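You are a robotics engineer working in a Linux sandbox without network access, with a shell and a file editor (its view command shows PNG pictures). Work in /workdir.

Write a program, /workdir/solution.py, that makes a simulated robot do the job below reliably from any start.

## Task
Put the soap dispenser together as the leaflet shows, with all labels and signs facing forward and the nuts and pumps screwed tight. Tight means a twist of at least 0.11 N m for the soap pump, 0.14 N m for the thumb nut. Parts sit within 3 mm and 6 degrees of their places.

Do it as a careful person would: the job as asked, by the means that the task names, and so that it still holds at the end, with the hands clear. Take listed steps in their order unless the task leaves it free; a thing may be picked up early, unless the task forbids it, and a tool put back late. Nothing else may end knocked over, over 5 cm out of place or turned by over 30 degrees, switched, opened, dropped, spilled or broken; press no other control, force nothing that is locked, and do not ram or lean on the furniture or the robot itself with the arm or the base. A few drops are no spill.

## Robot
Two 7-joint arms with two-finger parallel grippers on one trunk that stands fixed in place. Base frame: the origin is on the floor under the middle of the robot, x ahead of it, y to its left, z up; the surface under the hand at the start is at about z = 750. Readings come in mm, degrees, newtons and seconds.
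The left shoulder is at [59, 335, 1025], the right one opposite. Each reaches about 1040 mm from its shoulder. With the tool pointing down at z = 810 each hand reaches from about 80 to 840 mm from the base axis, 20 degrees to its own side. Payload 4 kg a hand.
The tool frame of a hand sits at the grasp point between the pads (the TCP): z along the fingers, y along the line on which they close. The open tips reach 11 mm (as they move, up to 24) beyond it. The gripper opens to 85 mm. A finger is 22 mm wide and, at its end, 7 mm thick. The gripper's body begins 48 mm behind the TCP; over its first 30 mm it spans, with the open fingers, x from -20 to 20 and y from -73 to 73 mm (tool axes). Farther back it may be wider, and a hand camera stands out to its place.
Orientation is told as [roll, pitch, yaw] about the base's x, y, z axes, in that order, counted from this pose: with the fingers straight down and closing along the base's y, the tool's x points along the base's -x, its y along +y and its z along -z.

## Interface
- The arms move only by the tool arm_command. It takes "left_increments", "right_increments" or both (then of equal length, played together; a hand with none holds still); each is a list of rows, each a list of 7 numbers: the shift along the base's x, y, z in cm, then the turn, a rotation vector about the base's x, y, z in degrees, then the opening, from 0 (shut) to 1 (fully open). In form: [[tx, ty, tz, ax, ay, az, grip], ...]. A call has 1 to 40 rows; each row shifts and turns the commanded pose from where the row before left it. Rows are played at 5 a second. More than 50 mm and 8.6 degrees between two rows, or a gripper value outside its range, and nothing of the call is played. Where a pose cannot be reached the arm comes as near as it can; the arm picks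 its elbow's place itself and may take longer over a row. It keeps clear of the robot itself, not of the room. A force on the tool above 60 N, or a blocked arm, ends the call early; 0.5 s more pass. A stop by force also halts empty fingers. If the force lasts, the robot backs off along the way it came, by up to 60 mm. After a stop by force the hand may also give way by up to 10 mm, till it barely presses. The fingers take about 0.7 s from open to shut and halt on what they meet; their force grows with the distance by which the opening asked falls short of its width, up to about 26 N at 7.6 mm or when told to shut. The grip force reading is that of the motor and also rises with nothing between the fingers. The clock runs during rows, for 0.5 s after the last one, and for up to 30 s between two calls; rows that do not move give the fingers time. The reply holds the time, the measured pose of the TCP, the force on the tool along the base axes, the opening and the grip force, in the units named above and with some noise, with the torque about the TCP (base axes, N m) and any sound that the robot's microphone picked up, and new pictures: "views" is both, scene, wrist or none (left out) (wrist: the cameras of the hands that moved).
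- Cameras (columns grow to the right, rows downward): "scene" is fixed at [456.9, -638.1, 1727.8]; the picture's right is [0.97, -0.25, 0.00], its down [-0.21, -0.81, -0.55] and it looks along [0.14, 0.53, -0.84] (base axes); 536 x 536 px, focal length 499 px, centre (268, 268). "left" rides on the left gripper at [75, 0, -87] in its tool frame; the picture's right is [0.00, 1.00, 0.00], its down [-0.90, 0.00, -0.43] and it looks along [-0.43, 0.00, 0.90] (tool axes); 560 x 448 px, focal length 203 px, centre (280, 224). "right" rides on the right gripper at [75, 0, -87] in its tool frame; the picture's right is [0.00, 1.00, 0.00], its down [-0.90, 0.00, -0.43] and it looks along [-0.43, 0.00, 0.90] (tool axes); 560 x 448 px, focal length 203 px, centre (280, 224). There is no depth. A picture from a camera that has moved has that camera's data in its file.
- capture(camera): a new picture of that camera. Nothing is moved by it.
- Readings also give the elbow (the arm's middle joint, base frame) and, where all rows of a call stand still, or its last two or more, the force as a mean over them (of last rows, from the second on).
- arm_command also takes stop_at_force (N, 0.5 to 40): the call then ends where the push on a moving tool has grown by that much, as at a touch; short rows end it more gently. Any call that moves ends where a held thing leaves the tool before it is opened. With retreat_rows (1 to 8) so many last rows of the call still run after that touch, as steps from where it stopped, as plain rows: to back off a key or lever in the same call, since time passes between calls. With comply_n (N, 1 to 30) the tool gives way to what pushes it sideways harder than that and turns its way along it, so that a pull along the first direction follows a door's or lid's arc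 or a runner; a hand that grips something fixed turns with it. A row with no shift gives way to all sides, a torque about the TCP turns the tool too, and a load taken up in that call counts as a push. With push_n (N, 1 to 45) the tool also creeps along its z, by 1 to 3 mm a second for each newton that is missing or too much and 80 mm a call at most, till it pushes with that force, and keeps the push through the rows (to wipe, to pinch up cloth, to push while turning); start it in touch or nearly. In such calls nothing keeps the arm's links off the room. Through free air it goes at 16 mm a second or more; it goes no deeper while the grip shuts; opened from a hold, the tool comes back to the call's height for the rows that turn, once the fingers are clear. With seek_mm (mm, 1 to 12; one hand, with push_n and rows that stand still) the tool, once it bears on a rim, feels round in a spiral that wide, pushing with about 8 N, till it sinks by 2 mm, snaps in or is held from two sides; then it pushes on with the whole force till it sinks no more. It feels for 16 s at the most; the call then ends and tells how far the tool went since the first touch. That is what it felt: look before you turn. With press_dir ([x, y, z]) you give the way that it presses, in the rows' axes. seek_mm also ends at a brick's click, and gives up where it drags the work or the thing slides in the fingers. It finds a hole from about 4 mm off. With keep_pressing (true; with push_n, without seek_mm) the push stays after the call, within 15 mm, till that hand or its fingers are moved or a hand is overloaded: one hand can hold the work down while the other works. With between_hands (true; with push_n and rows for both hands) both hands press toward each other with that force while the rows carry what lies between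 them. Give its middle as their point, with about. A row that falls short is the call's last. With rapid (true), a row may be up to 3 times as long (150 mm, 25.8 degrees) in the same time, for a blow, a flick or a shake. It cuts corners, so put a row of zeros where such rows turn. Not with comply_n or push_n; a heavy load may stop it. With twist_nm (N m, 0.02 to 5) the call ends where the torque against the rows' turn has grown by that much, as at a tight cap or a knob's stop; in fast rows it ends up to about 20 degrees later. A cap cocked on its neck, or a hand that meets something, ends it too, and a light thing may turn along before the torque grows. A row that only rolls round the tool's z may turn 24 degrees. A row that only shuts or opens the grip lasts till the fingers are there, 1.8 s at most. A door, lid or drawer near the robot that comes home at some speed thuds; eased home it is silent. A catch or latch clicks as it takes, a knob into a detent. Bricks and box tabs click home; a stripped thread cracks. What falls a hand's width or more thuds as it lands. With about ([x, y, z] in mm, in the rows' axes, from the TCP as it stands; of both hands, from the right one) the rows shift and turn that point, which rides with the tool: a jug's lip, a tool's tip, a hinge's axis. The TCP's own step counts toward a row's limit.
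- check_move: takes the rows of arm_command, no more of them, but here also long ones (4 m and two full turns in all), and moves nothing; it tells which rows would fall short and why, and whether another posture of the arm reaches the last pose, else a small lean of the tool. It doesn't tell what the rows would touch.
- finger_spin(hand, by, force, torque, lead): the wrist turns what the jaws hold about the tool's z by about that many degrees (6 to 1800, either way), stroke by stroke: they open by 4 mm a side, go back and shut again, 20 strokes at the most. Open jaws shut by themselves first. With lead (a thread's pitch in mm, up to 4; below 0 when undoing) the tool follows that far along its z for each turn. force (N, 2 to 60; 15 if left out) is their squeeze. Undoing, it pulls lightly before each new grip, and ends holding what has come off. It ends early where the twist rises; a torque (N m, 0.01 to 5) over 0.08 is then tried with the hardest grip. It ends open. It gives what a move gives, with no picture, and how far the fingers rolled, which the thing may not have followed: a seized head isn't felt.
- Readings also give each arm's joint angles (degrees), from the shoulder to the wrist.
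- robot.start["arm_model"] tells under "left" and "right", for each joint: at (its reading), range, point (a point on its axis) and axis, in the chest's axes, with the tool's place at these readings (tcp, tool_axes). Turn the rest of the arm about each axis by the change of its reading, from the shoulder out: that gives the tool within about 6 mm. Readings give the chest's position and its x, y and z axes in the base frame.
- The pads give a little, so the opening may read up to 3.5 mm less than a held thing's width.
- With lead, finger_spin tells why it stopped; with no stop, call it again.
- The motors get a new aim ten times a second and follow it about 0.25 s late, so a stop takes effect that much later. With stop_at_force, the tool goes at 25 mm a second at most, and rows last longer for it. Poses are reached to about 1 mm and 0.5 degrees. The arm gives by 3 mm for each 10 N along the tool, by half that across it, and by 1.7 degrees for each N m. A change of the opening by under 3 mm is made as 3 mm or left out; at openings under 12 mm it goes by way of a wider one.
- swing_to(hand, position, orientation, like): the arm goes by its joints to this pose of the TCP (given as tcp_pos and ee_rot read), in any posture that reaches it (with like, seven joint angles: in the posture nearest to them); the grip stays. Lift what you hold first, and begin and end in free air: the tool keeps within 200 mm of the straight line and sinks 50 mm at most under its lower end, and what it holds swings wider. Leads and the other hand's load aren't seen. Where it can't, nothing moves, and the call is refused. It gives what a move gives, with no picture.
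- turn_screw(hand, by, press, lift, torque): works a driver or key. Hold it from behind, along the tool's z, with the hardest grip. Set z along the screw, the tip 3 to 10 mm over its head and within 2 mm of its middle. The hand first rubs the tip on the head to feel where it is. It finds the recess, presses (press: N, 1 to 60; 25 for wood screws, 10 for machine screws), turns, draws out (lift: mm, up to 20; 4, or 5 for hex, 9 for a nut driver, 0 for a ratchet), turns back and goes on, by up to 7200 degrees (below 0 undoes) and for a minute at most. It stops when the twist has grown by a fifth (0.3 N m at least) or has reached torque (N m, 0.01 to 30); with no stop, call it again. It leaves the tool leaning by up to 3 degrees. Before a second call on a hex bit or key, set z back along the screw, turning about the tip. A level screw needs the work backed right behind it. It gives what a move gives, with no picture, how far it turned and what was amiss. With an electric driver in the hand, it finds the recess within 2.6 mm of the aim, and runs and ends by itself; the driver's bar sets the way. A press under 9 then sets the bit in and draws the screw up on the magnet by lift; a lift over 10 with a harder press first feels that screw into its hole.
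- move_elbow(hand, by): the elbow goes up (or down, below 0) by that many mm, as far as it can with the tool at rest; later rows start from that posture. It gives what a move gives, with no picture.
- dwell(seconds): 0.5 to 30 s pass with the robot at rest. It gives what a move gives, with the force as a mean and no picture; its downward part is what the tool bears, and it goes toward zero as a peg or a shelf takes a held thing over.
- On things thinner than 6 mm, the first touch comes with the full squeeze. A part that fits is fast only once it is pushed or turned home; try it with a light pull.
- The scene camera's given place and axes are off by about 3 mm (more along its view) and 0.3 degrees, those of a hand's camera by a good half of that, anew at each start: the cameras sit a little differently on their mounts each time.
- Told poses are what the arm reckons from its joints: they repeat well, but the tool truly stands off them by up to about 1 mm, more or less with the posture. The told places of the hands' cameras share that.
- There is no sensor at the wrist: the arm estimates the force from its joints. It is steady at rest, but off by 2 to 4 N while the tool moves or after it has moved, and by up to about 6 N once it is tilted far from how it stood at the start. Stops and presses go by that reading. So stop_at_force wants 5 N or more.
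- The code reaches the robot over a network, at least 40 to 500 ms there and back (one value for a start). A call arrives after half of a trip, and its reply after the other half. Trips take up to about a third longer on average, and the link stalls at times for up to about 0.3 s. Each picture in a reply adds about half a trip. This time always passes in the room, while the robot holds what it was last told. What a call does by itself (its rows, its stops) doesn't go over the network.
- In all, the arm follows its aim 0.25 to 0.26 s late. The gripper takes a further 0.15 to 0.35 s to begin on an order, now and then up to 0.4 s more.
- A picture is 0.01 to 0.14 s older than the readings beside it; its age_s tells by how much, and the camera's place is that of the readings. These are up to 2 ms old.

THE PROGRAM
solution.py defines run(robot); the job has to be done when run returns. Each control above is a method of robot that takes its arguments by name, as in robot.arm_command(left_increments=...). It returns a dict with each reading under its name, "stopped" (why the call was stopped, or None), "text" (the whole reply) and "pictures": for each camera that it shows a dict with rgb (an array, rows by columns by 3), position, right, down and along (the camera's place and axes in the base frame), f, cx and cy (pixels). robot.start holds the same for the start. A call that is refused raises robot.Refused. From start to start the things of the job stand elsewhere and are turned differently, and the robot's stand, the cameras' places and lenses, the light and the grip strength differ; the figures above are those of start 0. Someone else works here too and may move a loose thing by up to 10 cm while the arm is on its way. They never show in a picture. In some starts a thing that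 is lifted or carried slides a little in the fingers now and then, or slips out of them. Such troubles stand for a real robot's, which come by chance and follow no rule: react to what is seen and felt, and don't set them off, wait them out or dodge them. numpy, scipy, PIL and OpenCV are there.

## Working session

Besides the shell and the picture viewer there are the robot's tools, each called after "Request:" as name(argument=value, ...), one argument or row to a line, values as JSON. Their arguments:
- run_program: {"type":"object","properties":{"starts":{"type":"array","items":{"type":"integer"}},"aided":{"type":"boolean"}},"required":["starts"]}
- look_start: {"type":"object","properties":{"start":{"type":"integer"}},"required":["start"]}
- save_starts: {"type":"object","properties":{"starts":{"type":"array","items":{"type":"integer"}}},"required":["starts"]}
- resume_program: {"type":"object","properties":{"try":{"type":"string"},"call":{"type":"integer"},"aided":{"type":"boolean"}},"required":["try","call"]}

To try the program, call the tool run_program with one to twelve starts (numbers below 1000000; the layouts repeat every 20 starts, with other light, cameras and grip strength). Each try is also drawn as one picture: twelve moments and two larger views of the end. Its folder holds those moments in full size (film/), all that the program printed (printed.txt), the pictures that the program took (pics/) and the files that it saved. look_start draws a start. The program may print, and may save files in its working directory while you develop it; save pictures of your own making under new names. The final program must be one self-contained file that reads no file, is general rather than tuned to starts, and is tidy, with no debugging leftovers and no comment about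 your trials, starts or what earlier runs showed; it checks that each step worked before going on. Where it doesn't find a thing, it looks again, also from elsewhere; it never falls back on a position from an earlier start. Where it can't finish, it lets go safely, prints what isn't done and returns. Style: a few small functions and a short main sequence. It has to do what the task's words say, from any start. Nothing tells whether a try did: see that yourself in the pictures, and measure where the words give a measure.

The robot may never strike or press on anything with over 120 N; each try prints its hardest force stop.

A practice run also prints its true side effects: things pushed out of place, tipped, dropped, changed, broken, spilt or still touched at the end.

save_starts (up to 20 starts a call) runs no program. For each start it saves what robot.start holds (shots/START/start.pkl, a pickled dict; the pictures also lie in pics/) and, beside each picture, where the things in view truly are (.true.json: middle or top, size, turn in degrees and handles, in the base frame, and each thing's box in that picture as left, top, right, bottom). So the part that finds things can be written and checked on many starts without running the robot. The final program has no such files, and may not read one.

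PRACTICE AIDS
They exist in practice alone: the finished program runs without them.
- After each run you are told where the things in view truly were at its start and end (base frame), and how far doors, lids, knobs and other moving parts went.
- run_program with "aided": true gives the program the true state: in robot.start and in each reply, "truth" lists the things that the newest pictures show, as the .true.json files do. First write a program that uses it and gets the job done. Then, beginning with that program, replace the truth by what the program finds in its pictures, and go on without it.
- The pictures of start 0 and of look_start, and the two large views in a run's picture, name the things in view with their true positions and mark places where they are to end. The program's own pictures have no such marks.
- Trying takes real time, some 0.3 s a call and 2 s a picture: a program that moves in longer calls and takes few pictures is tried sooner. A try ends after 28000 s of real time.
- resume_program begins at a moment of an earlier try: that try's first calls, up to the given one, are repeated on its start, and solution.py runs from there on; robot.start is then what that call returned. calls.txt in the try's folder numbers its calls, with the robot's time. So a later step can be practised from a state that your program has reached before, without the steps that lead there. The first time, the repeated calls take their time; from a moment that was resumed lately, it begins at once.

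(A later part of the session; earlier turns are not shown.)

```bash
cd /workdir && cat src/h_job* src/f_arm*
```

```text
# ---------------------------------------------------------------- the job

def home_in(bench, arm, thing, place, height):
    """Brings the hand to a height above a place on a thing, watching that thing on the way. Returns the tool's goal."""
    hold, sidestep = (lambda: arm.hold, arm.part.sidestep) if arm.part else (frame, 0)
    for _ in range(4 if arm.part else 1):
        views = []
        for side, raised in (sidestep, arm.aloft), (-sidestep, partial(lifted, height=height)):
            before = thing.pose
            views.append(bench.look_from(arm, raised(before @ place @ inv(hold()) @ frame((0, side, 0))), arm.opening))
            if bench.in_sight(thing, views) and not bench.find(thing, views):
                raise Trouble(f"the {thing.name} is not where it was")
            if max(apart(before, thing.pose, place[:3, 3])) > 8:
                break
        else:
            return thing.pose @ place @ inv(hold())
    raise Trouble(f"the {thing.name} has been moved")


def approach(bench, arm, part, grip, guide):
    """Brings the open hand closely over a part, steering by the part itself or by its base. Returns the tool's goal."""
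    bench.use(arm).set_fingers(grip.opening)
    tool, top = part.pose @ grip.pose, apply(part.pose, part.shape.corners)[:, 2].max()
    return home_in(bench, arm, guide, inv(guide.pose) @ tool, top + 15 - arm.lowest(tool)[2])


def grasp(arm, goal, grip):
    if arm.lower(goal) and arm.tool[2, 3] > goal[2, 3] + 2.5:
        raise Trouble("the fingers met something")
    arm.set_fingers(0)
    if abs(arm.gap - grip.width) > 3.5:
        arm.set_fingers(grip.opening)
        raise Trouble("the fingers did not close on it")


def pick(bench, arm, part, grip):
    grasp(arm, approach(bench, arm, part, grip, part.holders and part.base or part), grip)
    arm.hold = inv(arm.tool) @ part.pose
    arm.hold[1, 3] -= apply(arm.hold, part.middle)[1]
    arm.part, arm.width, part.origin, part.base = part, arm.gap, part.pose, None
    if arm.follow([lifted(arm.aim, part.depth + 6)], 5, stop_at_force=16):
        raise Trouble("it is stuck")


def let_go(arm, opening):
    arm.part = None
    arm.set_fingers(opening)
    arm.follow([lifted(arm.aim, 25)], 8)


def insert(arm, goal, socket):
    """Lowers the held part to its goal, feeling for the way in if it catches on a rim. Tells whether it got there."""
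    enough = goal[2, 3] + (min(0.6 + arm.part.depth / 3, 3.5) if socket else 7)
    arm.lower(lifted(goal, -7), 2.5)
    if socket and enough < (height := arm.tool[2, 3]) < goal[2, 3] + 15:
        arm.feel()
        if arm.tool[2, 3] < height - 1.5:
            arm.lower(lifted(arm.tool, goal[2, 3] - 7 - arm.tool[2, 3]), 2.5)
    return arm.tool[2, 3] < enough + 1


def put(bench, arm, part, grip, target):
    for x, y in (0, 0), (0, 0), (1.3, 0), (-1.3, 0), (0, 1.3), (0, -1.3):
        if insert(arm, moved(home_in(bench, arm, target.base, target.place, part.depth + 12), (x, y, 0)), target.socket):
            part.base, part.started, part.tried = target.base, False, [] if target.socket else part.tried
            return let_go(arm, grip.opening)
    raise Trouble("it does not go in")


def drag(bench, part):
    """Slides a part that the fingers cannot get round towards the open, under the shut finger tips."""
    cloud, heights, options = bench.cloud(part), apply(part.pose, part.shape.corners)[:, 2], []
    top, nearby = np.r_[apply(part.pose, part.middle)[:2], heights.max() + finger_tip(0)], cloud[cloud[:, 2] > heights.min() + 2]
    for shift in (apply(spin(heading), (40, 0, 0)) for heading in range(0, 360, 30)):
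        clutter = max(280 - top[0] - shift[0], 0) + sum(len(part.shape.under(moved(part.pose, shift * share), nearby, margin)) * price
                                                        for share, margin, price in ((0.3, -1, 1), (1, -1, 1), (1, 20, 0.2)))
        for arm, tool in product(bench.arms, (upright(top, yaw) for yaw in range(0, 360, 30))):
            effort = sum(arm.strain(at) + crowding(at, 0, cloud) for at in (tool, moved(tool, shift)))
            options.append((-clutter - effort, arm, tool, shift))
    merit, arm, tool, shift = best(options)
    if merit == -np.inf or part.holders and part.pose[2, 2] > 0.99:
        raise Trouble("there is no room to take it")
    bench.look_from(arm, lifted(tool, 20), 0)
    arm.lower(lifted(tool, -15), 2.5)
    arm.follow([lifted(arm.tool, -2), moved(arm.tool, shift - 2 * UP)], 4, stop_at_force=20)
    arm.rise()
    part.pose, part.base = moved(part.pose, shift), None


def recover(arm):
    """Sets a held part down where it was taken, or else just lets go, and clears off."""
    if arm.part:
        goal = arm.part.origin @ inv(arm.hold)
        arm.travel(goal)
        arm.lower(lifted(goal, -10))
    if arm.opening == 0:
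        let_go(arm, min(arm.gap + 12, 85))
    arm.rise()


def roll(arm, angle, lead=0):
    """Turns the tool clockwise about its own axis, following a thread."""
    count, axis = int(abs(angle) / 22) + 1, arm.aim[:3, 2]
    if arm.play([np.r_[axis * lead / 360, axis] * angle / count] * count + [STILL]):
        raise Trouble("the turn was stopped")


def straddle(bench, part):
    """Brings the open hand over a part on its thread. Returns the arm, the grip and the tool's position for turning."""
    _, arm, grip = best((-abs(arm.posture(part.pose @ grip.pose)[0]) / 300 - arm.strain(arm.rolled(part.pose[:3, 3], 0)), arm, grip)
                        for arm, grip in product(bench.arms, part.grips) if not grip.cost)
    position = approach(bench, arm, part, grip, bench.stand)[:3, 3]
    position[2] = apply(bench.stand.pose @ part.place, grip.pose[:3, 3])[2] + 1
    return arm, grip, position


def wind(arm, part, grip, position, angle):
    """Turns a part on its thread stroke by stroke, clockwise or back. Once it is tight, the fingers slip on it."""
    way, angle = np.sign(angle), abs(angle)
    while angle > 0:
        grasp(arm, upright(position, attitude(arm.aim)[5]), grip)
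        stroke = min(angle, max(way * arm.posture(arm.tool)[0] + part.sweep / 2, 10))
        roll(arm, way * stroke, part.lead)
        arm.set_fingers(grip.opening)
        if (angle := angle - stroke) > 0:
            arm.follow([lifted(arm.aim, part.overhang)])
            roll(arm, -way * part.sweep)
    let_go(arm, grip.opening)


def clinch(arm, top):
    """Turns a nut on with the shut finger tips pressed on it, which twists harder than a grip. Returns how proud it stands."""
    arm.set_fingers(0)
    roll(arm, arm.posture(arm.tool)[0] - 70)
    arm.follow([upright(top + (finger_tip(0) + 3) * UP, attitude(arm.aim)[5])], 8)
    stopped = any(arm.play(rows, push_n=26) for rows in ([STILL] * 5, [np.r_[0, 0, 0, -10 * UP]] * 14 + [STILL]))
    height = arm.tool[2, 3] - finger_tip(0) - top[2]
    arm.play([np.r_[10 * UP, 0, 0, 0]] * 4 + [STILL])
    if stopped:
        raise Trouble("the last turn was stopped")
    return height


def screw_nut(bench, nut):
    arm, grip, position = straddle(bench, nut)
    wind(arm, nut, grip, position, 360 * (nut.thread / nut.lead + 0.6))
    if not -1.5 < clinch(arm, apply(bench.stand.pose @ nut.place, nut.shape.corners[:, 2].max() * UP)) < 2.5:
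        raise Trouble("it has not gone down its thread")
    nut.pose, nut.tightened = bench.stand.pose @ nut.place, True
    return True


def screw_pump(bench, pump):
    """The thread has two whole turns and a little more, so the spout is first turned back by that allowance."""
    yaw = pump.offset()[1][2]
    arm, grip, position = straddle(bench, pump)
    grasp(arm, upright(position + UP, attitude(arm.aim)[5]), grip)
    arm.follow([lifted(arm.aim, 3)], 1.5)
    roll(arm, yaw - pump.allowance)
    pump.started = True
    wind(arm, pump, grip, position, 760)
    pump.pose, pump.tightened = bench.stand.pose @ pump.place, True


def undo_pump(bench, pump):
    """Unscrews a pump that has not ended up right, so that it can be started anew."""
    yaw = pump.offset()[1][2]
    arm, grip, position = straddle(bench, pump)
    if pump.tightened and pump.undone:
        pump.allowance -= np.clip(yaw / 2, -7, 7)
    pump.tightened, pump.undone = False, True
    wind(arm, pump, grip, position, yaw - 1080)
    pump.pose, pump.started = bench.stand.pose @ lifted(pump.place, pump.thread), False


def advance(bench, part):
    """Looks how far a part has got and does the next thing for it. Tells whether it was finished already."""
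    bench.locate(part)
    if part.finished():
        return True
    if not (part.tightened or part.in_place()):
        if not (plan := bench.plan(part)):
            return drag(bench, part)
        arm, grip, target = plan
        part.tried += [part.pose @ grip.pose, target.pose @ grip.pose]
        pick(bench, arm, part, grip)
        put(bench, arm, part, grip, target)
    elif isinstance(part, Nut):
        return screw_nut(bench, part)
    else:
        (screw_pump if -45 < part.offset()[1][2] < 15 and not part.started else undo_pump)(bench, part)


def persist(bench, name, step):
    """Repeats a step until it reports success or has gone wrong three times, and clears off in between."""
    troubles = 0
    for _ in range(8):
        try:
            for arm in bench.arms:
                recover(arm)
            if step():
                return True
        except (Trouble, bench.refused) as trouble:
            print(f"{name}: {trouble}")
            if (troubles := troubles + 1) == 3:
                break
    return False


def assemble(bench):
    """Works through the leaflet's steps; within a step a stubborn part waits for the others. Returns what is left."""
    waiting = list(bench.parts)
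    for kind in Bottle, Plate, Nut, Pump, Sign:
        for part in 4 * bench.parts:
            if isinstance(part, kind) and part in waiting and persist(bench, part.name, partial(advance, bench, part)):
                waiting.remove(part)
        if any(isinstance(part, kind) for part in waiting):
            break
    return waiting


def run(robot):
    bench = Bench(robot)
    waiting = assemble(bench) if persist(bench, "survey", bench.survey) else bench.parts
    persist(bench, "parking", bench.park)
    print("Not done: " + ", ".join(part.name for part in waiting) if waiting else "The dispenser is complete.")


# ---------------------------------------------------------------- moving

SAFE = 950
DOWN = frame(turn=(0, 180, 0))
STILL = np.zeros(6)


def upright(position, yaw):
    return frame(position) @ spin(yaw) @ DOWN


def attitude(tool):
    """A tool's pose as six numbers: its position, how it leans, and its yaw."""
    lean = tipping(-UP, tool[:3, 2])
    level = frame(turn=-lean) @ tool
    return np.r_[tool[:3, 3], lean[:2], np.degrees(np.arctan2(-level[0, 1], level[1, 1]))]


class Arm:
    """One arm with its camera, and the part that it holds."""

    def __init__(self, robot, side):
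        self.robot, self.side, self.sign = robot, side, 1 if side == "left" else -1
        self.shoulder, self.mount, self.white = SHOULDERS[side], MOUNT, None
        self.aim, self.opening, self.part, self.hold, self.width = frame(), 85, None, None, 0
        self.read(robot.start)

    def read(self, reply):
        position, angles, self.gap, self.joints = (
            reply[f"{self.side}_{name}"] for name in ("tcp_pos", "ee_rot", "finger_gap", "joint angles"))
        self.tool = frame(position, Rotation.from_euler("xyz", angles, degrees=True).as_rotvec(degrees=True)) @ DOWN
        self.reply, self.roll = reply, -self.sign * self.joints[6]
        if reply.get("stopped") or max(apart(self.aim, self.tool)) > 2:
            self.aim = self.tool
        if self.part:
            self.part.pose = self.tool @ self.hold
        if self.part and self.gap < self.width - 5:
            self.part.pose, self.part = None, None
            raise Trouble("it slipped out of the fingers")
        return reply.get("stopped")

    def posture(self, tool):
        """About how the wrist would be rolled and bent at a pose, and how far from the shoulder it would be."""
        wrist = apply(tool, (0, 0, -310)) - self.shoulder
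        stretch, ahead = norm(wrist), unit(wrist)
        along, above = (421 ** 2 - 314 ** 2 + stretch ** 2) / (2 * stretch), unit(UP - ahead * ahead[2])
        outward = 0.99 * above + 0.14 * self.sign * unit(np.array([-ahead[1], ahead[0], 0]))
        forearm = unit(wrist - along * ahead - np.sqrt(max(421 ** 2 - along ** 2, 0)) * outward) @ tool[:3, :3]
        return np.degrees(np.arctan2(forearm[1], forearm[0])), np.degrees(np.arccos(forearm[2])), stretch

    def strain(self, tool):
        """How awkward a pose and the way down to it are for the arm; endless if it is out of reach."""
        _, bend, stretch = self.posture(tool)
        if bend < 108 and 255 < stretch < 712 and tool[1, 3] * self.sign > -290:
            rolls, bends, _ = np.transpose([self.posture(lifted(tool, z)) for z in (0, 70, 140, 200)])
            roll = abs(rolls).max() / 150
            return roll ** 4 + roll ** 12 / 2 + (20 / (bends.min() + 5)) ** 2 + ((stretch - 490) / 200) ** 2
        return np.inf

    def rolled(self, position, roll):
        """The upright pose at which the wrist has a given roll."""
        return upright(position, roll - self.posture(upright(position, 0))[0])

    def lowest(self, tool):
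        """The lowest point of the hand and of what it holds."""
        points = hand_shape(round(self.gap), True).corners
        points = apply(tool, np.r_[points, apply(self.hold, self.part.shape.corners)] if self.part else points)
        return points[points[:, 2] < points[:, 2].min() + 1].mean(0)

    def aloft(self, tool, height=SAFE):
        return lifted(tool, max(height - self.lowest(tool)[2], 0))

    def eased(self, tool):
        """A pose that is too far off is leant towards the shoulder, about its lowest point."""
        pivot = self.lowest(tool)
        while self.posture(tool)[2] > 714 and tool[2, 2] < -0.3:
            axis = unit(np.cross(apply(tool, (0, 0, -310)) - pivot, self.shoulder - pivot))
            tool = frame(pivot, 0.5 * axis) @ frame(-pivot) @ tool
        return tool

    def play(self, rows, **options):
        """Plays rows of shifts and turns, and tells why they were stopped, if they were."""
        for batch in (rows[first:first + 40] for first in range(0, len(rows), 40)):
            for row in batch:
                self.aim = moved(self.aim, row[:3], row[3:])
            batch = [np.r_[row[:3] / 10, row[3:], self.opening / 85].tolist() for row in batch]
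            if stopped := self.read(self.robot.arm_command(**{f"{self.side}_increments": batch}, **options)):
                return stopped

    def follow(self, poses, pace=48, **options):
        """Moves through poses and tells whether a touch ended that early."""
        rows, at = [], self.aim
        for pose in map(self.eased, poses):
            shift, turn = between(at, pose)
            count = int(max(norm(shift) / pace, norm(turn) / 8.4)) + 1
            rows, at = rows + [np.r_[shift, turn] / count] * count, pose
        blocked = bool(self.play(rows + [STILL], **options)) or max(apart(self.tool, at)) > (5 if options else 15)
        if blocked and not options:
            raise Blocked("the arm fell short")
        self.aim = moved(self.aim, *(0.3 * miss for miss in between(self.aim, self.tool)))
        return blocked

    def lower(self, tool, pace=5):
        """Goes to a pose from straight above, and tells whether it touched something first."""
        way = [lifted(tool, z) for z in steps(max(self.tool[2, 3] - tool[2, 3], 0), 0, 25)]
        legs = [way[:1], way] if apart(way[0], self.tool)[0] > 3 else [way]
        return any(self.follow(leg, pace, stop_at_force=8) for leg in legs)

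    def feel(self):
        """Presses down lightly and feels around for an opening."""
        self.play([STILL] * 2, push_n=8, seek_mm=5, press_dir=[0, 0, -1])
        self.aim = self.tool

    def check_hold(self, view):
        """Learns how the held part sits in the fingers, if a picture shows that it has slid."""
        part, pads = self.part, self.tool @ frame((0, 0, finger_tip(self.gap) - 6))
        share = fit(part.shape, part.pose, [view], [], pads, (0.2, 0.2, 0.2, 0.01, 0.01, 0.01))[0]
        options = [(share + 1.5 / np.sqrt(len(view.contour(part.shape, part.pose, [])[0]) + 15), part.pose)]
        for drop, tilt in product((0, 3, 6, 10, 15), (0, -3, 3, -7, 7)) if share < 0.6 else ():
            guess = lifted(pads @ frame(turn=(0, tilt, 0)) @ inv(pads) @ part.pose, -drop)
            share, pose = fit(part.shape, guess, [view], [], pads, (1.5, 0.3, 1, 0.5, 3, part.twist))
            options.append((share - 0.006 * (drop + abs(tilt)), pose))
        part.pose = best(options)[1]
        self.hold = inv(self.tool) @ part.pose
        view.load = [(part.shape, part.pose)]

    def rise(self, height=SAFE):
        if (rest := height - self.lowest(self.tool)[2]) > 5:
            self.follow([lifted(self.aim, z) for z in steps(0, rest, 45)[1:]])

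    def travel(self, goal):
        """Goes up, and over everything to above a pose, turning the way round that the wrist allows."""
        self.rise()
        if abs(wrap(self.roll - self.posture(self.tool)[0])) > 25:
            self.unwind()
        start, change = attitude(self.tool), attitude(self.aloft(goal)) - attitude(self.tool)

        def route(turn):
            span = np.r_[change[:5], turn]
            ways = start + np.outer(steps(0, 1, 1 / max(norm(span[:3]) / 45, norm(span[3:]) / 8, 1)), span)
            return [self.aloft(frame(way[:3], (*way[3:5], 0)) @ spin(way[5]) @ DOWN) for way in ways]

        rolls = np.unwrap([self.roll, *(self.posture(tool)[0] for tool in route(wrap(change[5])))], period=360)
        self.follow(route(wrap(change[5]) - 360 * int(rolls[-1] / 195))[1:])

    def tool_at(self, joints):
        """Where the tool is at some joint angles."""
        model, tool = self.robot.start["arm_model"][self.side], frame(self.robot.start["chest position"])
        for at, point, axis, angle in zip(model["at"], model["point"], model["axis"], joints):
            tool = tool @ frame(point, np.multiply(axis, angle - at)) @ frame(np.negative(point))
        return tool @ frame(model["tcp"], Rotation.from_matrix(model["tool_axes"]).inv().as_rotvec(degrees=True))

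    def unwind(self):
        """Swings into the usual posture, with the elbow up. A wrist that is bent backwards is first led through straight."""
        with suppress(Blocked):
            self.rise(SAFE + 60)
        if self.joints[5] < -10:
            with suppress(Blocked):
                self.follow(map(self.tool_at, np.linspace(self.joints, [0, 10, 0, 80, 0, 90, 0], 30)), 30)
        angles = Rotation.from_matrix((self.tool @ DOWN)[:3, :3]).as_euler("xyz", degrees=True)
        like = [0, 20, 0, 80, 0, 80, -self.sign * float(self.posture(self.tool)[0])]
        with suppress(self.robot.Refused):
            self.read(self.robot.swing_to(hand=self.side, position=self.tool[:3, 3].tolist(), orientation=angles.tolist(), like=like))

    def park(self):
        spot = upright((430, 510 * self.sign, 1110), 180)
        if apart(self.tool, spot)[0] > 10:
            self.travel(spot)
            self.unwind()

    def set_fingers(self, opening):
        self.opening = opening
        self.play([STILL] * 2)
```

```bash
cd /workdir && cat src/e_things* src/d_find*
```

```text
# ---------------------------------------------------------------- the parts

GREEN = ((88, 0.22, 0.15), (168, 2, 9))
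ORANGE = ((12, 0.47, 0.3), (35, 2, 9))
PURPLE = ((252, 0.2, 0.15), (340, 2, 9))
GOLD = ((36, 0.44, 0.2), (62, 2, 9))
BLACK = ((-9, -1, -1), (369, 0.35, 0.6))

Grip = namedtuple("Grip", "pose width opening cost")


class Target(namedtuple("Target", "base place cost socket", defaults=(0, True))):
    @property
    def pose(self):
        return self.base.pose @ self.place


def grips(middle, depth, width, slack, yaws, tilts=(0,), cost=0, aside=0, turn=(0, 0, 0)):
    """Poses of the tool on a part, its finger tips reaching by a depth beyond a middle point."""
    return [Grip(frame(middle, turn) @ spin(yaw) @ frame(turn=(0, 180 + tilt, 0))
                 @ frame((aside * np.sign(tilt), 0, depth - finger_tip(width))), width, width + slack, cost + abs(tilt) / 20)
            for yaw in yaws for tilt in tilts]


def slants(*angles):
    return [*angles, *(-angle for angle in angles)]


class Thing:
    """Something on the table. It may ride on a base, and then moves with it."""
    loose, middle, tries, rests = False, (0, 0, 0), 2, [(frame(), range(0, 360, 3))]

    def __init__(self, name, shape, colour=None):
        self.name, self.shape, self.colour = name, shape, colour
        self.pose, self.base, self.tightened = None, None, False

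    def expected(self):
        return [] if self.pose is None else [self.pose]

    def stances(self, guess):
        """The ways to fit the thing near a guess: the first pose, how far it may sway, and how much it is favoured."""
        return [(guess, (6, 6, 0.001, 0.001, 0.001, 6), 0)]


class Part(Thing):
    """A part: its place on the stand, how deep it slides in, and how high it rests there until it is screwed down."""
    loose, tries, label, turns, thread, drop = True, 4, (0, 0), [0], 0, 0
    holders, places, leans, faces = [], [], [], []
    mark, plain, facing, boldness = np.zeros((1, 3)), np.zeros((1, 3)), (0, 0, 1), 1
    twist, sidestep, snug, lies_level = 0.5, 0, 0.1, True

    def __init__(self, name, colour, stand, place, store):
        super().__init__(name, self.shape, colour)
        self.stand, self.place, self.store, self.origin, self.tried = stand, frame(place), store, None, []
        points = shuffled(grid(*map(steps, self.shape.cloud.min(0) - 12, self.shape.cloud.max(0) + 12, [2] * 3)))
        distance, bare = self.shape.distance(points), (points[:, 2] < self.label[0]) | (points[:, 2] > self.label[1])
        self.core, self.halo = points[bare & (abs(distance + 2) < 1.5)][:60], points[abs(distance - 9) < 3][:90]

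    def seats(self):
        """The holders on its store and, once it has been handled, its place on the stand."""
        holders = [self.store.pose @ holder for holder in self.holders if self.store.pose is not None]
        return holders + [self.stand.pose @ self.place] * (self.origin is not None)

    def expected(self):
        return super().expected() or [lifted(seat, z) for seat in self.seats() for z in {0, self.thread}]

    def stances(self, guess):
        stances = [(guess, (5, 5, 2, 9, 9, 6), -0.07)]
        if self.lies_level or abs(guess[2, 2]) > 0.9:
            stances.append((levelled(guess, self.middle), (6, 6, 2, 0.001, 0.001, 6), 0))
        for seat in self.seats():
            shift, turn = between(frame(), levelled(inv(seat) @ guess, self.middle))
            if norm(shift) < self.thread + 8 and guess[2, 2] > 0.9:
                height, yaw = (shift[2], turn[2]) if self.thread else (0, round(turn[2] / 90) * 90)
                sink, twist, favour = (1, 6, 0.06) if self.thread else (0.1, 0.2, self.snug)
                stances.append((lifted(seat, height) @ spin(yaw), (0.15, 0.15, sink, 0.01, 0.01, twist), favour))
        return stances

    def offset(self):
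        """How far the part is shifted and turned from its place, in the stand's axes."""
        return between(self.place, inv(self.stand.pose) @ self.pose)

    def in_place(self):
        """Whether the part sits in its place, screwed down or not."""
        shift, turn = self.offset()
        if self.thread:
            return norm(shift[:2]) < 5 and -5 < shift[2] < self.thread + 4 and self.pose[2, 2] > 0.97
        return norm(shift) < 3 and self.pose[2, 2] > 0.995 and min(abs(wrap(turn[2] - yaw)) for yaw in self.turns) < 20

    def finished(self):
        return self.in_place()

    def lookalikes(self, pose):
        """The poses that are easily mistaken for one another."""
        return [pose]

    def compare(self, pose, views, others):
        """How well a lookalike fits, and its pose. If they all have the same outline, only the marking tells."""
        return 0, pose

    def refine(self, views, others):
        """Measures more finely what matters most about the part."""

    def targets(self):
        return [Target(self.stand, lifted(self.place, self.thread + self.drop) @ spin(turn)) for turn in self.turns]

    def layings(self):
        """The ways to lay the part down, as lean, twist and cost: the more upright the better."""
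        now, twist = norm(tipping(self.pose[:3, 2], UP)), np.degrees(np.arctan2(*self.pose[2, :2]))
        return [(lean, twist, (lean > 45) * lean / 4) for lean in {min(lean, now) for lean in self.leans}]

    def spots(self):
        """Where the part can be put down on its store in order to be taken anew."""
        for holder, yaw in product(self.holders, range(0, 360, 45 if self.thread else 180)):
            yield Target(self.store, holder @ spin(yaw))
        for (x, y), (lean, twist, cost), yaw in product(self.places, self.layings(), range(-180, 180, 45)):
            pose = spin(yaw) @ frame(turn=(lean, 0, 0)) @ spin(twist) @ frame(np.negative(self.middle))
            height = 8 - apply(pose, self.shape.corners)[:, 2].min()
            yield Target(self.store, frame((x, y, height)) @ pose, cost + (lean > 45) * abs(yaw) / 16, False)


class Bottle(Part):
    shape, middle, depth, label = BOTTLE, (0, 0, 67), 22, (36, 96)
    rests = [(frame((0, 0, 4)), range(0, 90, 10)), (frame((0, 52, 27), (90, 0, 0)), range(0, 360, 10))]
    grips = (grips((0, 0, 120), 11, 24, 16, range(0, 360, 15))
             + grips((0, 0, 82), 12, 48, 12, range(0, 360, 90), slants(30, 45, 60, 75), 2)
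             + [grip for z, depth in product((25, 45, 65, 90), (5, -7))
                for grip in grips((0, 0, z), depth, 48, 10, range(0, 360, 90), slants(75, 90, 105), 5 - depth / 4)])
    places, leans = grid((-75, 0, 75), (0, 50)), (0, 90)
    mark, plain = (grid(steps(-15, 15, 5), [-24], zs) for zs in ((50, 58, 66, 74, 82), (30, 34, 97)))
    facing, boldness, twist = (0, -1, 0), 0.25, 3

    def lookalikes(self, pose):
        return [pose @ spin(angle) for angle in range(0, 360, 90)]


class Plate(Part):
    shape, middle, depth, turns = PLATE, (0, 0, 4), 23, [0, 180]
    sidestep, drop = 95, 6
    rests = [(frame((0, 0, z)), range(0, 180, 3)) for z in (20, 3)]
    grips = grips((0, 0, 4), 11, 44, 14, (0, 180)) + grips((0, 0, 4), 3, 44, 14, (0, 180), cost=30)


class Nut(Part):
    shape, middle, depth, turns = NUT, (0, 0, 7), 1, range(0, 360, 45)
    thread, lead, sweep, overhang = 6.5, 1, 230, 0
    rests, places, leans = [(frame((0, 0, z)), [0]) for z in (0, 9, 126)], grid((-70, 0, 70), [-60]), (0, 35, 90, 112)
    grips = (grips((0, 0, 7), 4.5, 22, 12, range(0, 360, 10))
             + grips((0, 0, 7), 2, 22, 10, range(0, 360, 10), slants(*range(15, 181, 15)), 4, 5)
             + grips((0, 0, 7), 4.5, 22, 10, range(0, 360, 10), slants(60, 75, 90, 105), -1, 2))
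    mark, plain = grid((-1, 0, 1), (-1, 0, 1), [0]), grid((-5, 5), (-5, -3, 3, 5), [0])
    facing, boldness = (0, 0, -1), -0.2

    def lookalikes(self, pose):
        turns = [frame(), frame(turn=(180, 0, 0))] + [spin(yaw) @ frame(turn=(86, 0, 0)) for yaw in range(0, 360, 30)]
        return [pose] + [frame(apply(pose, self.middle)) @ turn @ frame(np.negative(self.middle)) for turn in turns]

    def compare(self, pose, views, others):
        return judge(self, pose, views, others)

    def finished(self):
        return self.tightened

    def targets(self):
        return super().targets() if self.pose[2, 2] > 0.98 else []


class Pump(Part):
    shape, middle, depth, holders = PUMP, (0, 0, 20), 101, [frame((x, 40, 118)) for x in (-70, 0, 70)]
    thread, lead, sweep, overhang = 6, 3, 180, 55
    started, undone, allowance = False, False, 17
    rests = ([(frame((0, 0, z), (0, 95 * k, 0)), range(0, 360, 10)) for z in (15, 24, 142) for k in (-1, 1)]
             + [(frame((0, 0, z), (0, tilt, 0)), range(0, 360, 30)) for z, tilt in ((50, 180), (148, 14))])
    grips = (grips((0, 0, 9), 7, 32, 14, (90, 270))
             + grips((0, 0, 9), 7, 32, 14, (60, 75, 105, 120, 240, 255, 285, 300), cost=1)
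             + grips((0, 0, 13.5), 4, 32, 12, range(0, 360, 15), slants(*range(30, 136, 15)), 2))
    places, twist, lies_level = grid((-60, 0, 60), [-55]), 3, False

    def layings(self):
        return [(90, twist, 50) for twist in (90, -90)]

    def lookalikes(self, pose):
        return [pose @ spin(angle) for angle in range(0, 360, 20)]

    def compare(self, pose, views, others):
        return judge(self, pose, views, others, coloured=False)

    def refine(self, views, others):
        """The spout's direction is taken from each picture by itself, as each is a little off in its own way."""
        poses = [fit(self.shape, self.pose, [view], others, self.pose, (2, 2, 1, 0.01, 0.01, 6))[1] for view in views]
        self.pose = self.pose @ spin(np.median([between(frame(), inv(self.pose) @ pose)[1][2] for pose in poses]))

    def finished(self):
        shift, turn = self.offset()
        return self.tightened and shift[2] < 1.6 and abs(turn[2]) < 4


class Sign(Part):
    shape, middle, depth, holders = SIGN, (0, 0, 14), 8, [frame((x, -75, 8)) for x in (-72, 0, 72)]
    rests = [(frame((0, 0, z), turn) @ frame((0, 0, -14)), range(0, 180, 10))
             for turn, heights in (((90, 0, 0), (2, 10, 18)), ((0, 0, 0), (14, 22, 32)), ((0, 90, 0), (26, 34))) for z in heights]
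    grips = (grips((0, 0, 18), 4, 52, 6, (90, 270), [0, *slants(24, 30, 45, 60)])
             + grips((0, 0, 24), 1.3, 52, 6, (90, 270), slants(45, 60), 6, -10)
             + grips((0, 0, 4), 1.3, 52, 6, (90, 270), slants(120, 135), 3, 10)
             + [grip for z in (2, 14, 26) for grip in grips((0, 0, z), 1.5, 52, 6, (90, 270), slants(90), 3)]
             + [grip for x, side in product((-22, 0, 22), (-90, 90))
                for grip in grips((x, 0, 14), 1.4, 28, 10, (0, 180), (0, 45, -45), 8, -10, (side, 0, 0))])
    places = grid((-60, 0, 60), [30])
    mark, plain = (grid(steps(-16, 16, 2), [-2], zs) for zs in ((17, 18, 19), (12, 13, 23, 24)))
    facing, faces, boldness, snug = (0, -1, 0), (0, 180), 0.33, 0.25

    def lookalikes(self, pose):
        inverted = [pose @ frame((0, 0, 28), (0, 180, 0))] * bool(self.origin is not None or pose[2, 2] < 0.9)
        return [start @ spin(angle) for start in (pose, *inverted) for angle in (0, 180)]

    def layings(self):
        return [(90, 180, 45), (90, 0, 60)]


# ---------------------------------------------------------------- finding

def evidence(views, colour, z):
    """A map in 4 mm cells of what the views agree on at one height: a colour, or else edges as complex squares."""
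    total, count = 0, 0.7
    for view in views:
        layer = view.from_above(view.tints(colour)[..., 0] if colour else np.log(view.light[..., 1] + 0.01), z)
        if not colour:
            across, along = np.gradient(layer)
            layer = (across + 1j * along) ** 2 / (across ** 2 + along ** 2 + 0.004)
        clear = cv2.erode(view.from_above(view.clear, z), np.ones((3, 3))) > 0.99
        total, count = total + clear * layer, count + np.float32(clear)
    return np.pad(gaussian_filter(total / count, 1.2 if colour else 1.6).reshape(CELLS[0], 2, -1, 2).mean((1, 3)), 64)


def template(thing, rest):
    """What a resting thing should show, as (point, colour, weight): its edges, its colour inside and none around."""
    points, along = thing.shape.outline(apply(inv(rest), (0, -50, 500)))
    points, heading = apply(rest, points), along @ rest[:3, :3].T @ (1, -1j, 0)
    spread = shuffled(np.unique(np.c_[points // 5, abs(heading.real) > 0.7], axis=0, return_index=True)[1])
    chosen = np.r_[spread[abs(heading[spread].real) > 0.7][:80], spread[abs(heading[spread].imag) > 0.45][:60]]
    terms = [(points[k], None, -(heading[k] / abs(heading[k])) ** 2 / len(chosen)) for k in chosen]
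    if thing.colour:
        for points, weight in (thing.core, 1), (thing.halo, -1.15):
            points = [point for point in apply(rest, points) if point[2] > 0]
            terms += [(point, thing.colour, weight / len(points)) for point in points]
    return terms


def sweep(thing, rest, yaws, views):
    """Tries a resting thing all over the table, or around where it was, and yields its likeliest poses."""
    scores, layer = np.zeros((len(yaws), *CELLS), np.float32), lru_cache(None)(partial(evidence, views))
    cells = CORNER + 4 * np.indices(CELLS).transpose(1, 2, 0)
    if thing.loose:
        scores[:, np.min([norm(cells - shoulder[:2], axis=2) for shoulder in SHOULDERS.values()], 0) > 770] = -np.inf
    if thing.pose is not None:
        scores[:, norm(cells - thing.pose[:2, 3], axis=2) > 170] = -np.inf
    for point, colour, weight in template(thing, rest):
        for score, turn in zip(scores, np.exp(1j * np.radians(yaws))):
            cell = complex(*point[:2]) * turn / 4 + 64 + 64j
            window = layer(colour, TABLE + round(point[2] / 6) * 6)[round(cell.real):, round(cell.imag):]
            score += (window[:CELLS[0], :CELLS[1]] * (weight if colour else complex(weight / turn ** 2))).real
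    for _ in range(thing.tries):
        k, i, j = np.unravel_index(scores.argmax(), scores.shape)
        yield frame((*cells[i, j], TABLE)) @ spin(yaws[k]) @ rest
        scores[abs(wrap(np.array(yaws) - yaws[k])) < 25, max(i - 4, 0):i + 5, max(j - 4, 0):j + 5] = -np.inf


def contrast(part, pose, views, others):
    """From 0 to 1, how much more of its colour shows on a part than on the table around it. A pale shade counts less."""
    low, high = part.colour
    inside, outside, core = [[(0, 0)]], [[(0, 0)] * 20], apply(pose, part.core)
    for view in views:
        eye, tints = view.camera[:3, 3], view.tints(part.colour, ((low[0], 0.7 * low[1], low[2]), high))
        rays = apply(pose, part.halo) - eye
        behind = eye + rays * (TABLE - eye[2]) / np.minimum(rays[:, 2:], -1)
        inside.append(view.probe(tints, core, others))
        outside.append(view.probe(tints, behind, [*others, (part.shape, pose)]))
    return np.clip((np.concatenate(inside).mean(0) - np.concatenate(outside).mean(0) - (0, 0.25)).max() / 0.6, 0, 1)


def judge(thing, guess, views, others, coloured=True):
    """Fits a thing near a guess in each of its stances. Returns the quality and the pose of the best."""
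    options = []
    for start, sway, favour in thing.stances(guess):
        share, pose = fit(thing.shape, start, views, others, frame(apply(start, thing.middle)), sway)
        inside = thing.loose and any((shape.distance(apply(inv(at) @ pose, thing.core)) < 0).mean() > 0.25 for shape, at in others)
        tint = contrast(thing, pose, views, others) if thing.colour and coloured else 1
        options.append((0 if inside else (share + favour) * tint, pose))
    return best(options)


def marking(part, pose, views, others):
    """From -1 to 1, whether a part's label, text or hole shows where it should; 0 if that side is out of sight."""
    votes, weights, others = [0], [0.3], [*others, (part.shape, pose)]
    for view in views:
        sight = apply(inv(pose), view.camera[:3, 3]) - part.mark.mean(0)
        mark, plain = (view.probe(view.rgb, apply(pose, points), others).min(1) for points in (part.mark, part.plain))
        if min(len(mark), len(plain)) > 3:
            votes.append(np.clip(np.log((mark.mean() + 0.02) / (np.median(plain) + 0.02)) / part.boldness - 1, -1, 1))
            weights.append(max(sight @ part.facing / norm(sight) - 0.3, 0) * (300 / norm(sight)) ** 2)
    return np.average(votes, weights=weights)
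```

```bash
cd /workdir && cat src/a_geom* src/b_shapes* src/c_sight*
```

```text
"""Assembles the soap dispenser. Lengths are in mm, angles in degrees, poses are 4 x 4 matrices."""
from collections import namedtuple
from contextlib import suppress
from functools import cached_property, lru_cache, partial
from itertools import product

import cv2
import numpy as np
from numpy.linalg import inv, norm
from scipy.ndimage import gaussian_filter
from scipy.spatial import ConvexHull
from scipy.spatial.transform import Rotation

TABLE = 750
UP = np.array([0.0, 0.0, 1.0])
SHOULDERS = {"left": np.array([59, 335, 1025]), "right": np.array([59, -335, 1025])}


class Trouble(Exception):
    """A step did not work out."""


class Blocked(Trouble):
    """The arm did not get to where it was sent."""


# ---------------------------------------------------------------- geometry

def frame(shift=(0, 0, 0), turn=(0, 0, 0)):
    pose = np.eye(4)
    pose[:3, :3] = Rotation.from_rotvec(turn, degrees=True).as_matrix()
    pose[:3, 3] = shift
    return pose


def apply(pose, points):
    return np.asarray(points, float) @ pose[:3, :3].T + pose[:3, 3]


def moved(pose, shift=(0, 0, 0), turn=(0, 0, 0)):
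    """The pose shifted, and turned about its own origin, in the base's axes."""
    return frame(pose[:3, 3] + shift, turn) @ frame(-pose[:3, 3]) @ pose


def between(start, end):
    """The shift and the turn that take one pose to another."""
    return end[:3, 3] - start[:3, 3], Rotation.from_matrix(end[:3, :3] @ start[:3, :3].T).as_rotvec(degrees=True)


def spin(angle):
    return frame(turn=(0, 0, angle))


def lifted(pose, height):
    return frame(height * UP) @ pose


def tipping(start, end):
    """The smallest turn that takes one direction to another."""
    axis = np.cross(start, end)
    return unit(axis) * np.degrees(np.arctan2(norm(axis), start @ end))


def levelled(pose, pivot):
    """The pose tipped about one of its points until one of its axes is upright."""
    axis, pivot = pose[:3, abs(pose[2, :3]).argmax()], apply(pose, pivot)
    return frame(pivot, tipping(axis * np.sign(axis[2]), UP)) @ frame(-pivot) @ pose


def apart(one, other, point=(0, 0, 0)):
    """How far a point lies apart in two poses, and by what angle they differ."""
    return norm(apply(one, point) - apply(other, point)), norm(between(one, other)[1])


def unit(vectors):
    return vectors / np.maximum(norm(vectors, axis=-1, keepdims=True), 1e-9)


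def wrap(angle):
    return (angle + 180) % 360 - 180


def steps(low, high, step):
    return np.linspace(low, high, int(abs(high - low) / step + 0.99) + 1)


def grid(*axes):
    return np.stack(np.meshgrid(*axes, indexing="ij"), -1).reshape(-1, len(axes))


def best(options):
    return max(options, key=lambda option: option[0], default=(0, None))


def shuffled(values):
    return np.random.default_rng(0).permutation(values)


class Shape:
    """Solids, which block sight and fingers, and the edges that show in a picture."""

    def __init__(self):
        self.boxes, self.rods = np.zeros((0, 6)), np.zeros((0, 5))
        self.edges, self.cloud = np.zeros((0, 10)), np.zeros((0, 3))

    def edge(self, points, along, fillet, outward):
        """A rounded edge is listed once for each side on which it can be the outline."""
        for radius in {fillet, -fillet}:
            columns = np.broadcast_arrays(points, along, outward)
            self.edges = np.r_[self.edges, np.column_stack([*columns, np.full(len(points), radius)])]

    def line(self, start, end, fillet=0, outward=(0, 0, 0)):
        span = np.subtract(end, start)
        count = int(norm(span) / 3) + 1
        self.edge(start + np.outer(np.arange(count) + 0.5, span / count), unit(span), fillet, outward)

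    def ring(self, x, y, z, radius, fillet=0):
        angles = steps(0, 2 * np.pi, min(0.5, 2.5 / radius))[1:]
        out = np.c_[np.cos(angles), np.sin(angles), 0 * angles]
        self.edge((x, y, z - fillet) + out * (radius - fillet), np.cross(UP, out), fillet, unit(out + UP) * (fillet > 0))

    def socket(self, x, y, low, high, half_x, half_y, chamfer):
        """Four walls round an opening with a lead-in."""
        for z, out in ((low, 0), (high - 1.5 * chamfer, 0), (high, chamfer), (high, 3.5), (low, 3.5)):
            for k, u, v in ((k, half_x + out, half_y + out) for k in (-1, 1)):
                self.line((x - u + 1, y + k * v, z), (x + u - 1, y + k * v, z))
                self.line((x + k * u, y - v + 1, z), (x + k * u, y + v - 1, z))
        for k in (-1, 1):
            self.box(x + k * (half_x + 2.3), y, low - 2, high, 1.2, half_y + 3.5, drawn=False)
            self.box(x, y + k * (half_y + 2.3), low - 2, high, half_x + 3.5, 1.2, drawn=False)

    def box(self, x, y, low, high, half_x, half_y, fillet=0, drawn=True):
        middle, half = np.array([x, y, (low + high) / 2]), np.array([half_x, half_y, (high - low) / 2])
        self.boxes = np.r_[self.boxes, [[*middle, *(half - 0.3 * fillet)]]]
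        points = grid(*(steps(-h, h, 5) for h in half))
        self.cloud = np.r_[self.cloud, middle + points[(abs(points) > half - 0.01).any(1)]]
        for axis, u, v in product(range(3 * drawn), (-1, 1), (-1, 1)):
            out, span = np.roll([0, u, v], axis), np.eye(3)[axis] * (half - fillet - 0.5)
            corner = middle + out * (half - fillet)
            self.line(corner - span, corner + span, fillet, unit(out) * (fillet > 0))

    def rod(self, x, y, low, high, radius, fillet=0, rims=True):
        self.rods = np.r_[self.rods, [[x, y, (low + high) / 2, radius - 0.3 * fillet, (high - low) / 2 - 0.3 * fillet]]]
        r, angle, z = grid(steps(radius, radius / 3, 5), steps(0, 6.2, min(1, 3 / radius)), steps(low, high, 4)).T
        self.cloud = np.r_[self.cloud, np.c_[x + r * np.cos(angle), y + r * np.sin(angle), z]]
        self.line((x, y, low + 0.5), (x, y, high - 0.5 - fillet), radius)
        if rims:
            self.ring(x, y, low, radius)
            self.ring(x, y, high, radius, fillet)

    @cached_property
    def corners(self):
        return self.cloud[ConvexHull(self.cloud).vertices]

    def distance(self, points):
        """How far each point lies outside the solids; below zero inside them."""
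        boxes = (abs(points[:, None] - self.boxes[:, :3]) - self.boxes[:, 3:]).max(2)
        sides = norm(points[:, None, :2] - self.rods[:, :2], axis=2) - self.rods[:, 3]
        return np.c_[boxes, np.maximum(sides, abs(points[:, 2:] - self.rods[:, 2]) - self.rods[:, 4])].min(1)

    def under(self, pose, points, margin):
        """Those points that the shape, grown by the margin, would meet on its way straight down to a pose."""
        back = inv(pose)
        return points[self.hides(apply(back, pose[:3, 3] - 1e5 * UP), apply(back, points), margin)]

    def outline(self, eye):
        """Points on the edges that face an eye, and the edges' directions there."""
        points, along, outward, radius = np.split(self.edges, [3, 6, 9], 1)
        normal = unit(np.cross(along, points - eye)) * np.sign(radius)
        points = points + normal * abs(radius)
        shown = (normal * outward).sum(1) >= 0.69 * norm(outward, axis=1)
        shown[shown] = ~self.hides(eye, points[shown], -0.3)
        return points[shown], along[shown]

    def hides(self, eye, points, margin):
        """Which points lie behind a solid, grown by the margin, as seen from an eye."""
        rays = (points - eye + 1e-6)[:, None]
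        middle, half = (self.boxes[:, :3] - eye) / rays, (self.boxes[:, 3:] + margin) / abs(rays)
        enter, leave = (middle - half).max(2), (middle + half).min(2)
        hidden = ((enter < leave) & (enter < 1) & (leave > 0)).any(1)
        axis, flat = self.rods[:, :2] - eye[:2], (rays[..., :2] ** 2).sum(2)
        middle = rays[:, 0, :2] @ axis.T / flat
        half = np.sqrt(np.maximum(middle ** 2 - ((axis ** 2).sum(1) - (self.rods[:, 3] + margin) ** 2) / flat, 0))
        level, thick = (self.rods[:, 2] - eye[2]) / rays[..., 2], (self.rods[:, 4] + margin) / abs(rays[..., 2])
        enter, leave = np.maximum(middle - half, level - thick), np.minimum(middle + half, level + thick)
        return hidden | ((enter < leave) & (enter < 1) & (leave > 0)).any(1)


# ---------------------------------------------------------------- the things (origin below, front along -y)

STAND, BOTTLE, PLATE, NUT, PUMP, SIGN, BOARD, RACK, REST, LEAFLET = (Shape() for _ in range(10))


def draw_things():
    STAND.box(0, 0, 0, 11.6, 144.1, 49.3, drawn=False)
    BOTTLE.box(0, 0, 0, 105, 24, 24, 4)
    BOTTLE.rod(0, 0, 105, 135, 12)
    BOTTLE.ring(0, 0, 135, 9.8)
    PLATE.box(0, 0, 0, 8, 140, 22)
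    NUT.rod(0, 0, 0, 13.4, 11.1, 2)
    PUMP.rod(0, 0, 0, 18, 16.2, 1.3)
    PUMP.rod(0, 0, 18, 28, 4.5, rims=False)
    PUMP.rod(0, 0, 28, 45.8, 12, 1.2)
    PUMP.ring(0, 0, 45.8, 11.1)
    PUMP.box(0, -21.5, 38, 43.6, 4, 9.5, 0.8)
    PUMP.line((-2.7, -30.5, 43.6), (2.7, -30.5, 43.6))
    PUMP.rod(0, 0, -98, 0, 2.5)
    SIGN.box(0, 0, 0, 27.8, 25.8, 2)
    BOARD.box(0, 0, 0, 8, 114.3, 99.3, 1)
    RACK.box(0, 0, 0, 8, 109.3, 99.3, 1)
    RACK.box(0, 40, 110, 118, 105, 20)
    REST.box(0, 0, 0, 8, 129.3, 32, 1)
    for k in (-1, 0, 1):
        STAND.socket(70 * k, 16, 12, 34, 24.6, 24.6, 2)
        STAND.socket(70 * k, -35, 12, 20, 26.6, 2.6, 1.5)
        BOARD.socket(72 * k, -75, 8, 16, 26.6, 2.6, 1.5)
        PLATE.ring(70 * k, 0, 8, 13.5)
    for k in (-1, 1):
        STAND.line((-142, 49.3 * k, 11.6), (142, 49.3 * k, 11.6))
        STAND.line((144.1 * k, -47, 11.6), (144.1 * k, 47, 11.6))
        STAND.rod(125 * k, 16, 12, 118, 6)
        STAND.rod(125 * k, 16, 118, 135, 3)
        PLATE.ring(125 * k, 0, 8, 3.8)
        PUMP.line((2.7 * k, -13, 43.6), (2.7 * k, -29.5, 43.6))
        RACK.box(102.3 * k, 40, 8, 110, 2.7, 20)
        REST.box(100 * k, 0, 8, 20, 5, 30, drawn=False)
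    for x in (-210, -101, 0, 101, 210):
        LEAFLET.line((x, -96.2, 5), (x, -27, 125))
    for z in (5, 125):
        LEAFLET.line((-210, 0.577 * z - 99, z), (210, 0.577 * z - 99, z))
    for z in range(0, 260, 20):
        LEAFLET.box(0, 0.577 * z - 81, z, z + 20, 209, 5, drawn=False)


draw_things()


def finger_tip(gap):
    """How far the finger tips reach beyond the tool's origin."""
    return np.sqrt(57.5 ** 2 - (gap / 2 - 5.7) ** 2) - 33


@lru_cache(maxsize=None)
def hand_shape(gap, whole=False):
    """The gripper with the edges of its pads; the whole one also has its camera and the wrist."""
    hand, tip = Shape(), finger_tip(gap)
    hand.box(0, 0, -112, -48, 22, 45, drawn=False)
    for k in (-1, 1):
        y = k * gap / 2
        hand.box(0, y + 3.7 * k, tip - 37.2, tip - 0.5, 10.5, 3.3, drawn=False)
        hand.box(0, y + 10.5 * k, tip - 46, tip - 7, 9, 4, drawn=False)
        hand.box(0, y + 17 * k, tip - 68, tip - 40, 15, 15, drawn=False)
        hand.box(0, y / 2 + 33 * k, tip - 96, tip - 48, 21, gap / 8 + 22, drawn=False)
        hand.line((-7, y, tip + 0.1), (7, y, tip + 0.1))
        hand.line((11, y + 2 * k, tip - 37.5), (11, y + 5.5 * k, tip - 37.5))
        for x, out in ((-11, 0), (11, 1.45), (11, 6.5)):
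            hand.line((x, y + out * k, tip - 32), (x, y + out * k, tip - 4))
    if whole:
        hand.rod(0, 0, -150, -97, 39)
        hand.rod(0, 0, -350, -150, 48)
        hand.box(24, 0, -120, -79, 80, 20, drawn=False)
        hand.box(55, 0, -165, -120, 30, 46, drawn=False)
    return hand


# ---------------------------------------------------------------- seeing

MOUNT = frame((75, 0, -87)) @ spin(90) @ frame(turn=(-25.45, 0, 0))
CORNER, CELLS = np.array([160, -620]), (200, 310)


class View:
    """One picture of a hand camera."""

    def __init__(self, arm, picture):
        self.arm, self.tool, self.fingers, self.load = arm, arm.tool, hand_shape(round(arm.gap, 1)), []
        self.focal, self.centre = picture["f"], np.array([picture["cx"], picture["cy"]]) - 0.5
        self.rgb = picture["rgb"].astype(np.float32) / 255
        self.light = cv2.GaussianBlur(self.rgb ** 2.2, (0, 0), 0.5)

    @property
    def camera(self):
        return self.tool @ self.arm.mount

    @cached_property
    def clear(self):
        """The pixels that do not show the gripper."""
        rows, columns = self.rgb.shape[:2]
        rays = (grid(np.arange(2, rows, 4), np.arange(2, columns, 4))[:, ::-1] - self.centre) / self.focal
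        hidden = self.fingers.hides(MOUNT[:3, 3], apply(MOUNT, 300 * np.c_[rays, np.ones(len(rays))]), 4)
        return cv2.resize(np.float32(~hidden).reshape(len(range(2, rows, 4)), -1), (columns, rows))

    @cached_property
    def hsv(self):
        """Hue, saturation and brightness, with the table taken as white."""
        return cv2.cvtColor(cv2.GaussianBlur(self.rgb, (0, 0), 0.6) / self.arm.white, cv2.COLOR_RGB2HSV)

    @lru_cache(maxsize=12)
    def tints(self, *colours):
        """How well each pixel suits each of some colours, from 0 to 1."""
        margins = [np.minimum(self.hsv - low, high - self.hsv) / np.float32((4, 0.1, 0.1)) for low, high in np.float32(colours)]
        return np.clip(np.dstack([margin.min(2) for margin in margins]) + 0.5, 0, 1)

    def from_above(self, image, z):
        """A map of the table, right for whatever lies at the given height."""
        lens = np.array([[self.focal, 0, self.centre[0]], [0, self.focal, self.centre[1]], [0, 0, 1]])
        plane = np.array([[0, 2, CORNER[0] - 1], [2, 0, CORNER[1] - 1], [0, 0, z], [0, 0, 1]])
        return cv2.warpPerspective(image, lens @ inv(self.camera)[:3] @ plane, (2 * CELLS[1], 2 * CELLS[0]),
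                                   flags=cv2.WARP_INVERSE_MAP | cv2.INTER_LINEAR)

    def pixels(self, points):
        local = apply(inv(self.camera), points)
        return self.centre + self.focal * local[..., :2] / np.maximum(local[..., 2:], 1)

    def sees(self, points, others, fingers=True):
        """Which points lie in the picture, clear of the fingers and of the other (shape, pose) pairs."""
        seen = (abs(self.pixels(points) - self.centre) < self.centre - 4).all(1)
        seen[seen] = exposed(self.camera[:3, 3], points[seen], [(self.fingers, self.tool)] * fingers + self.load + others)
        return seen

    def probe(self, image, points, others):
        """The values of an image at those points that can be seen."""
        column, row = np.round(self.pixels(points[self.sees(points, others)])).astype(int).T
        return image[row, column]

    def contour(self, shape, pose, others, fingers=True):
        """The visible edge points of a shape and the edges' directions, in the base frame."""
        points, along = shape.outline(apply(inv(pose), self.camera[:3, 3]))
        points, along = apply(pose, points), along @ pose[:3, :3].T
        seen = self.sees(points, others, fingers)
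        return points[seen], along[seen]

    def match(self, points, along, reach):
        """For each edge point: how far off the picture's edge is (px), its weight, and px per mm of shift."""
        pixels = self.pixels(points)
        tangent = unit(self.pixels(points + 0.1 * along) - pixels)
        normal = tangent[:, ::-1] * (1, -1)
        offsets = np.arange(-reach - 1, reach + 1.1, 0.5)
        probes = pixels[:, None] + offsets[:, None] * normal[:, None]
        profile = sum(sample(self.light, probes + side * tangent[:, None], cv2.INTER_CUBIC) for side in (-1, 0, 1)) / 3
        slope = norm(profile[:, 2:] - profile[:, :-2], axis=2) / np.maximum(profile.mean((1, 2)), 0.004)[:, None] ** 0.77
        peaks = (slope[:, 1:-1] >= slope[:, 2:]) & (slope[:, 1:-1] >= slope[:, :-2])
        merit = peaks * np.minimum(slope[:, 1:-1], 0.45) * np.exp(-1.4 * (offsets[2:-2] / reach) ** 2)
        best = merit.argmax(1)
        before, top, after = (slope[np.arange(len(best)), best + k] for k in range(3))
        miss = offsets[best + 2] + np.clip(0.25 * (before - after) / np.minimum(before - 2 * top + after, -1e-6), -0.5, 0.5)
        gain = np.stack([((self.pixels(points + 0.1 * axis) - pixels) * normal).sum(1) for axis in np.eye(3)], 1) * 10
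        return miss, np.clip(top / 0.18 - 0.3, 0, 1) * (merit.max(1) > 0), gain


def exposed(eye, points, others):
    """Which points are not hidden from an eye by any of some (shape, pose) pairs."""
    seen, points = np.ones(len(points), bool), points + 2.5 * unit(eye - points)
    for shape, pose in others:
        back = inv(pose)
        seen[seen] = ~shape.hides(apply(back, eye), apply(back, points[seen]), 0.8)
    return seen


def sample(image, pixels, mode=cv2.INTER_LINEAR):
    return cv2.remap(image, pixels.astype(np.float32), None, mode)


def leverage(points, gain, pivot):
    """How the edge offsets change with a shift (mm) along and a turn (degrees) about the axes of a pivot."""
    return np.c_[gain @ pivot[:3, :3], np.radians(np.cross(points - pivot[:3, 3], gain) @ pivot[:3, :3])]


def solve(rows, miss, weight, reach, drift, sway):
    """One robust least-squares step, held back towards the first guess by its sway."""
    step = np.zeros(len(sway))
    for _ in range(5):
        weighted = rows.T * weight / (1 + (4 * (miss - rows @ step) / reach) ** 2)
        step = np.linalg.solve(weighted @ rows + np.diag(1 / np.square(sway)), weighted @ miss - drift / np.square(sway))
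    return step


def fit(shape, pose, views, others, pivot, sway):
    """Pulls a shape onto the pictures' edges. Returns the share of its edges that are met, and its pose."""
    drift = np.zeros(6)
    for reaches in (5, 4), (3, 2), (1.5, 1.5):
        contours, change = [(view, *view.contour(shape, pose, others)) for view in views], frame()
        for reach in reaches:
            found = [(apply(change, points), *view.match(apply(change, points), along, reach))
                     for view, points, along in contours if len(points) > 3]
            if not found:
                return 0, pose
            points, miss, weight, gain = map(np.concatenate, zip(*found))
            step = solve(leverage(points, gain, pivot), miss, weight, reach, drift, sway)
            motion = pivot @ frame(step[:3], step[3:]) @ inv(pivot)
            pose, change, drift = motion @ pose, motion @ change, drift + step
    return (weight * np.exp(-miss ** 2)).sum() / (len(miss) + 5), pose


def calibrate(arm, things, views, others):
    """Finds how a camera sits on its hand, from things that lie flat on the table and at last from the finger pads too."""
    poses, sway = [thing.pose for thing in things], np.r_[2, 2, 2, 0.25, 0.25, 0.25, [9, 9, 0.3, 0.05, 0.05, 9] * len(things)]
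    drift = np.zeros(len(sway))
    for reach in (6, 5, 4, 3, 2, 2, 1.5, 1.5, 1.5):
        found = []
        for view, k in product(views, range(len(things) + (reach < 4))):
            body = (things[k].shape, poses[k], others(things[k])) if k < len(things) else (view.fingers, view.tool, [], False)
            points, along = view.contour(*body)
            if len(points) > 3:
                miss, weight, gain = view.match(points, along, reach)
                own = np.kron(np.arange(len(things)) == k, leverage(points, gain, body[1]))
                found.append((np.c_[-leverage(points, gain, view.camera), own], miss, weight))
        step = solve(*map(np.concatenate, zip(*found)), reach, drift, sway)
        arm.mount, *poses = (pose @ frame(*motion) for pose, motion in zip([arm.mount, *poses], step.reshape(-1, 2, 3)))
        drift += step
```

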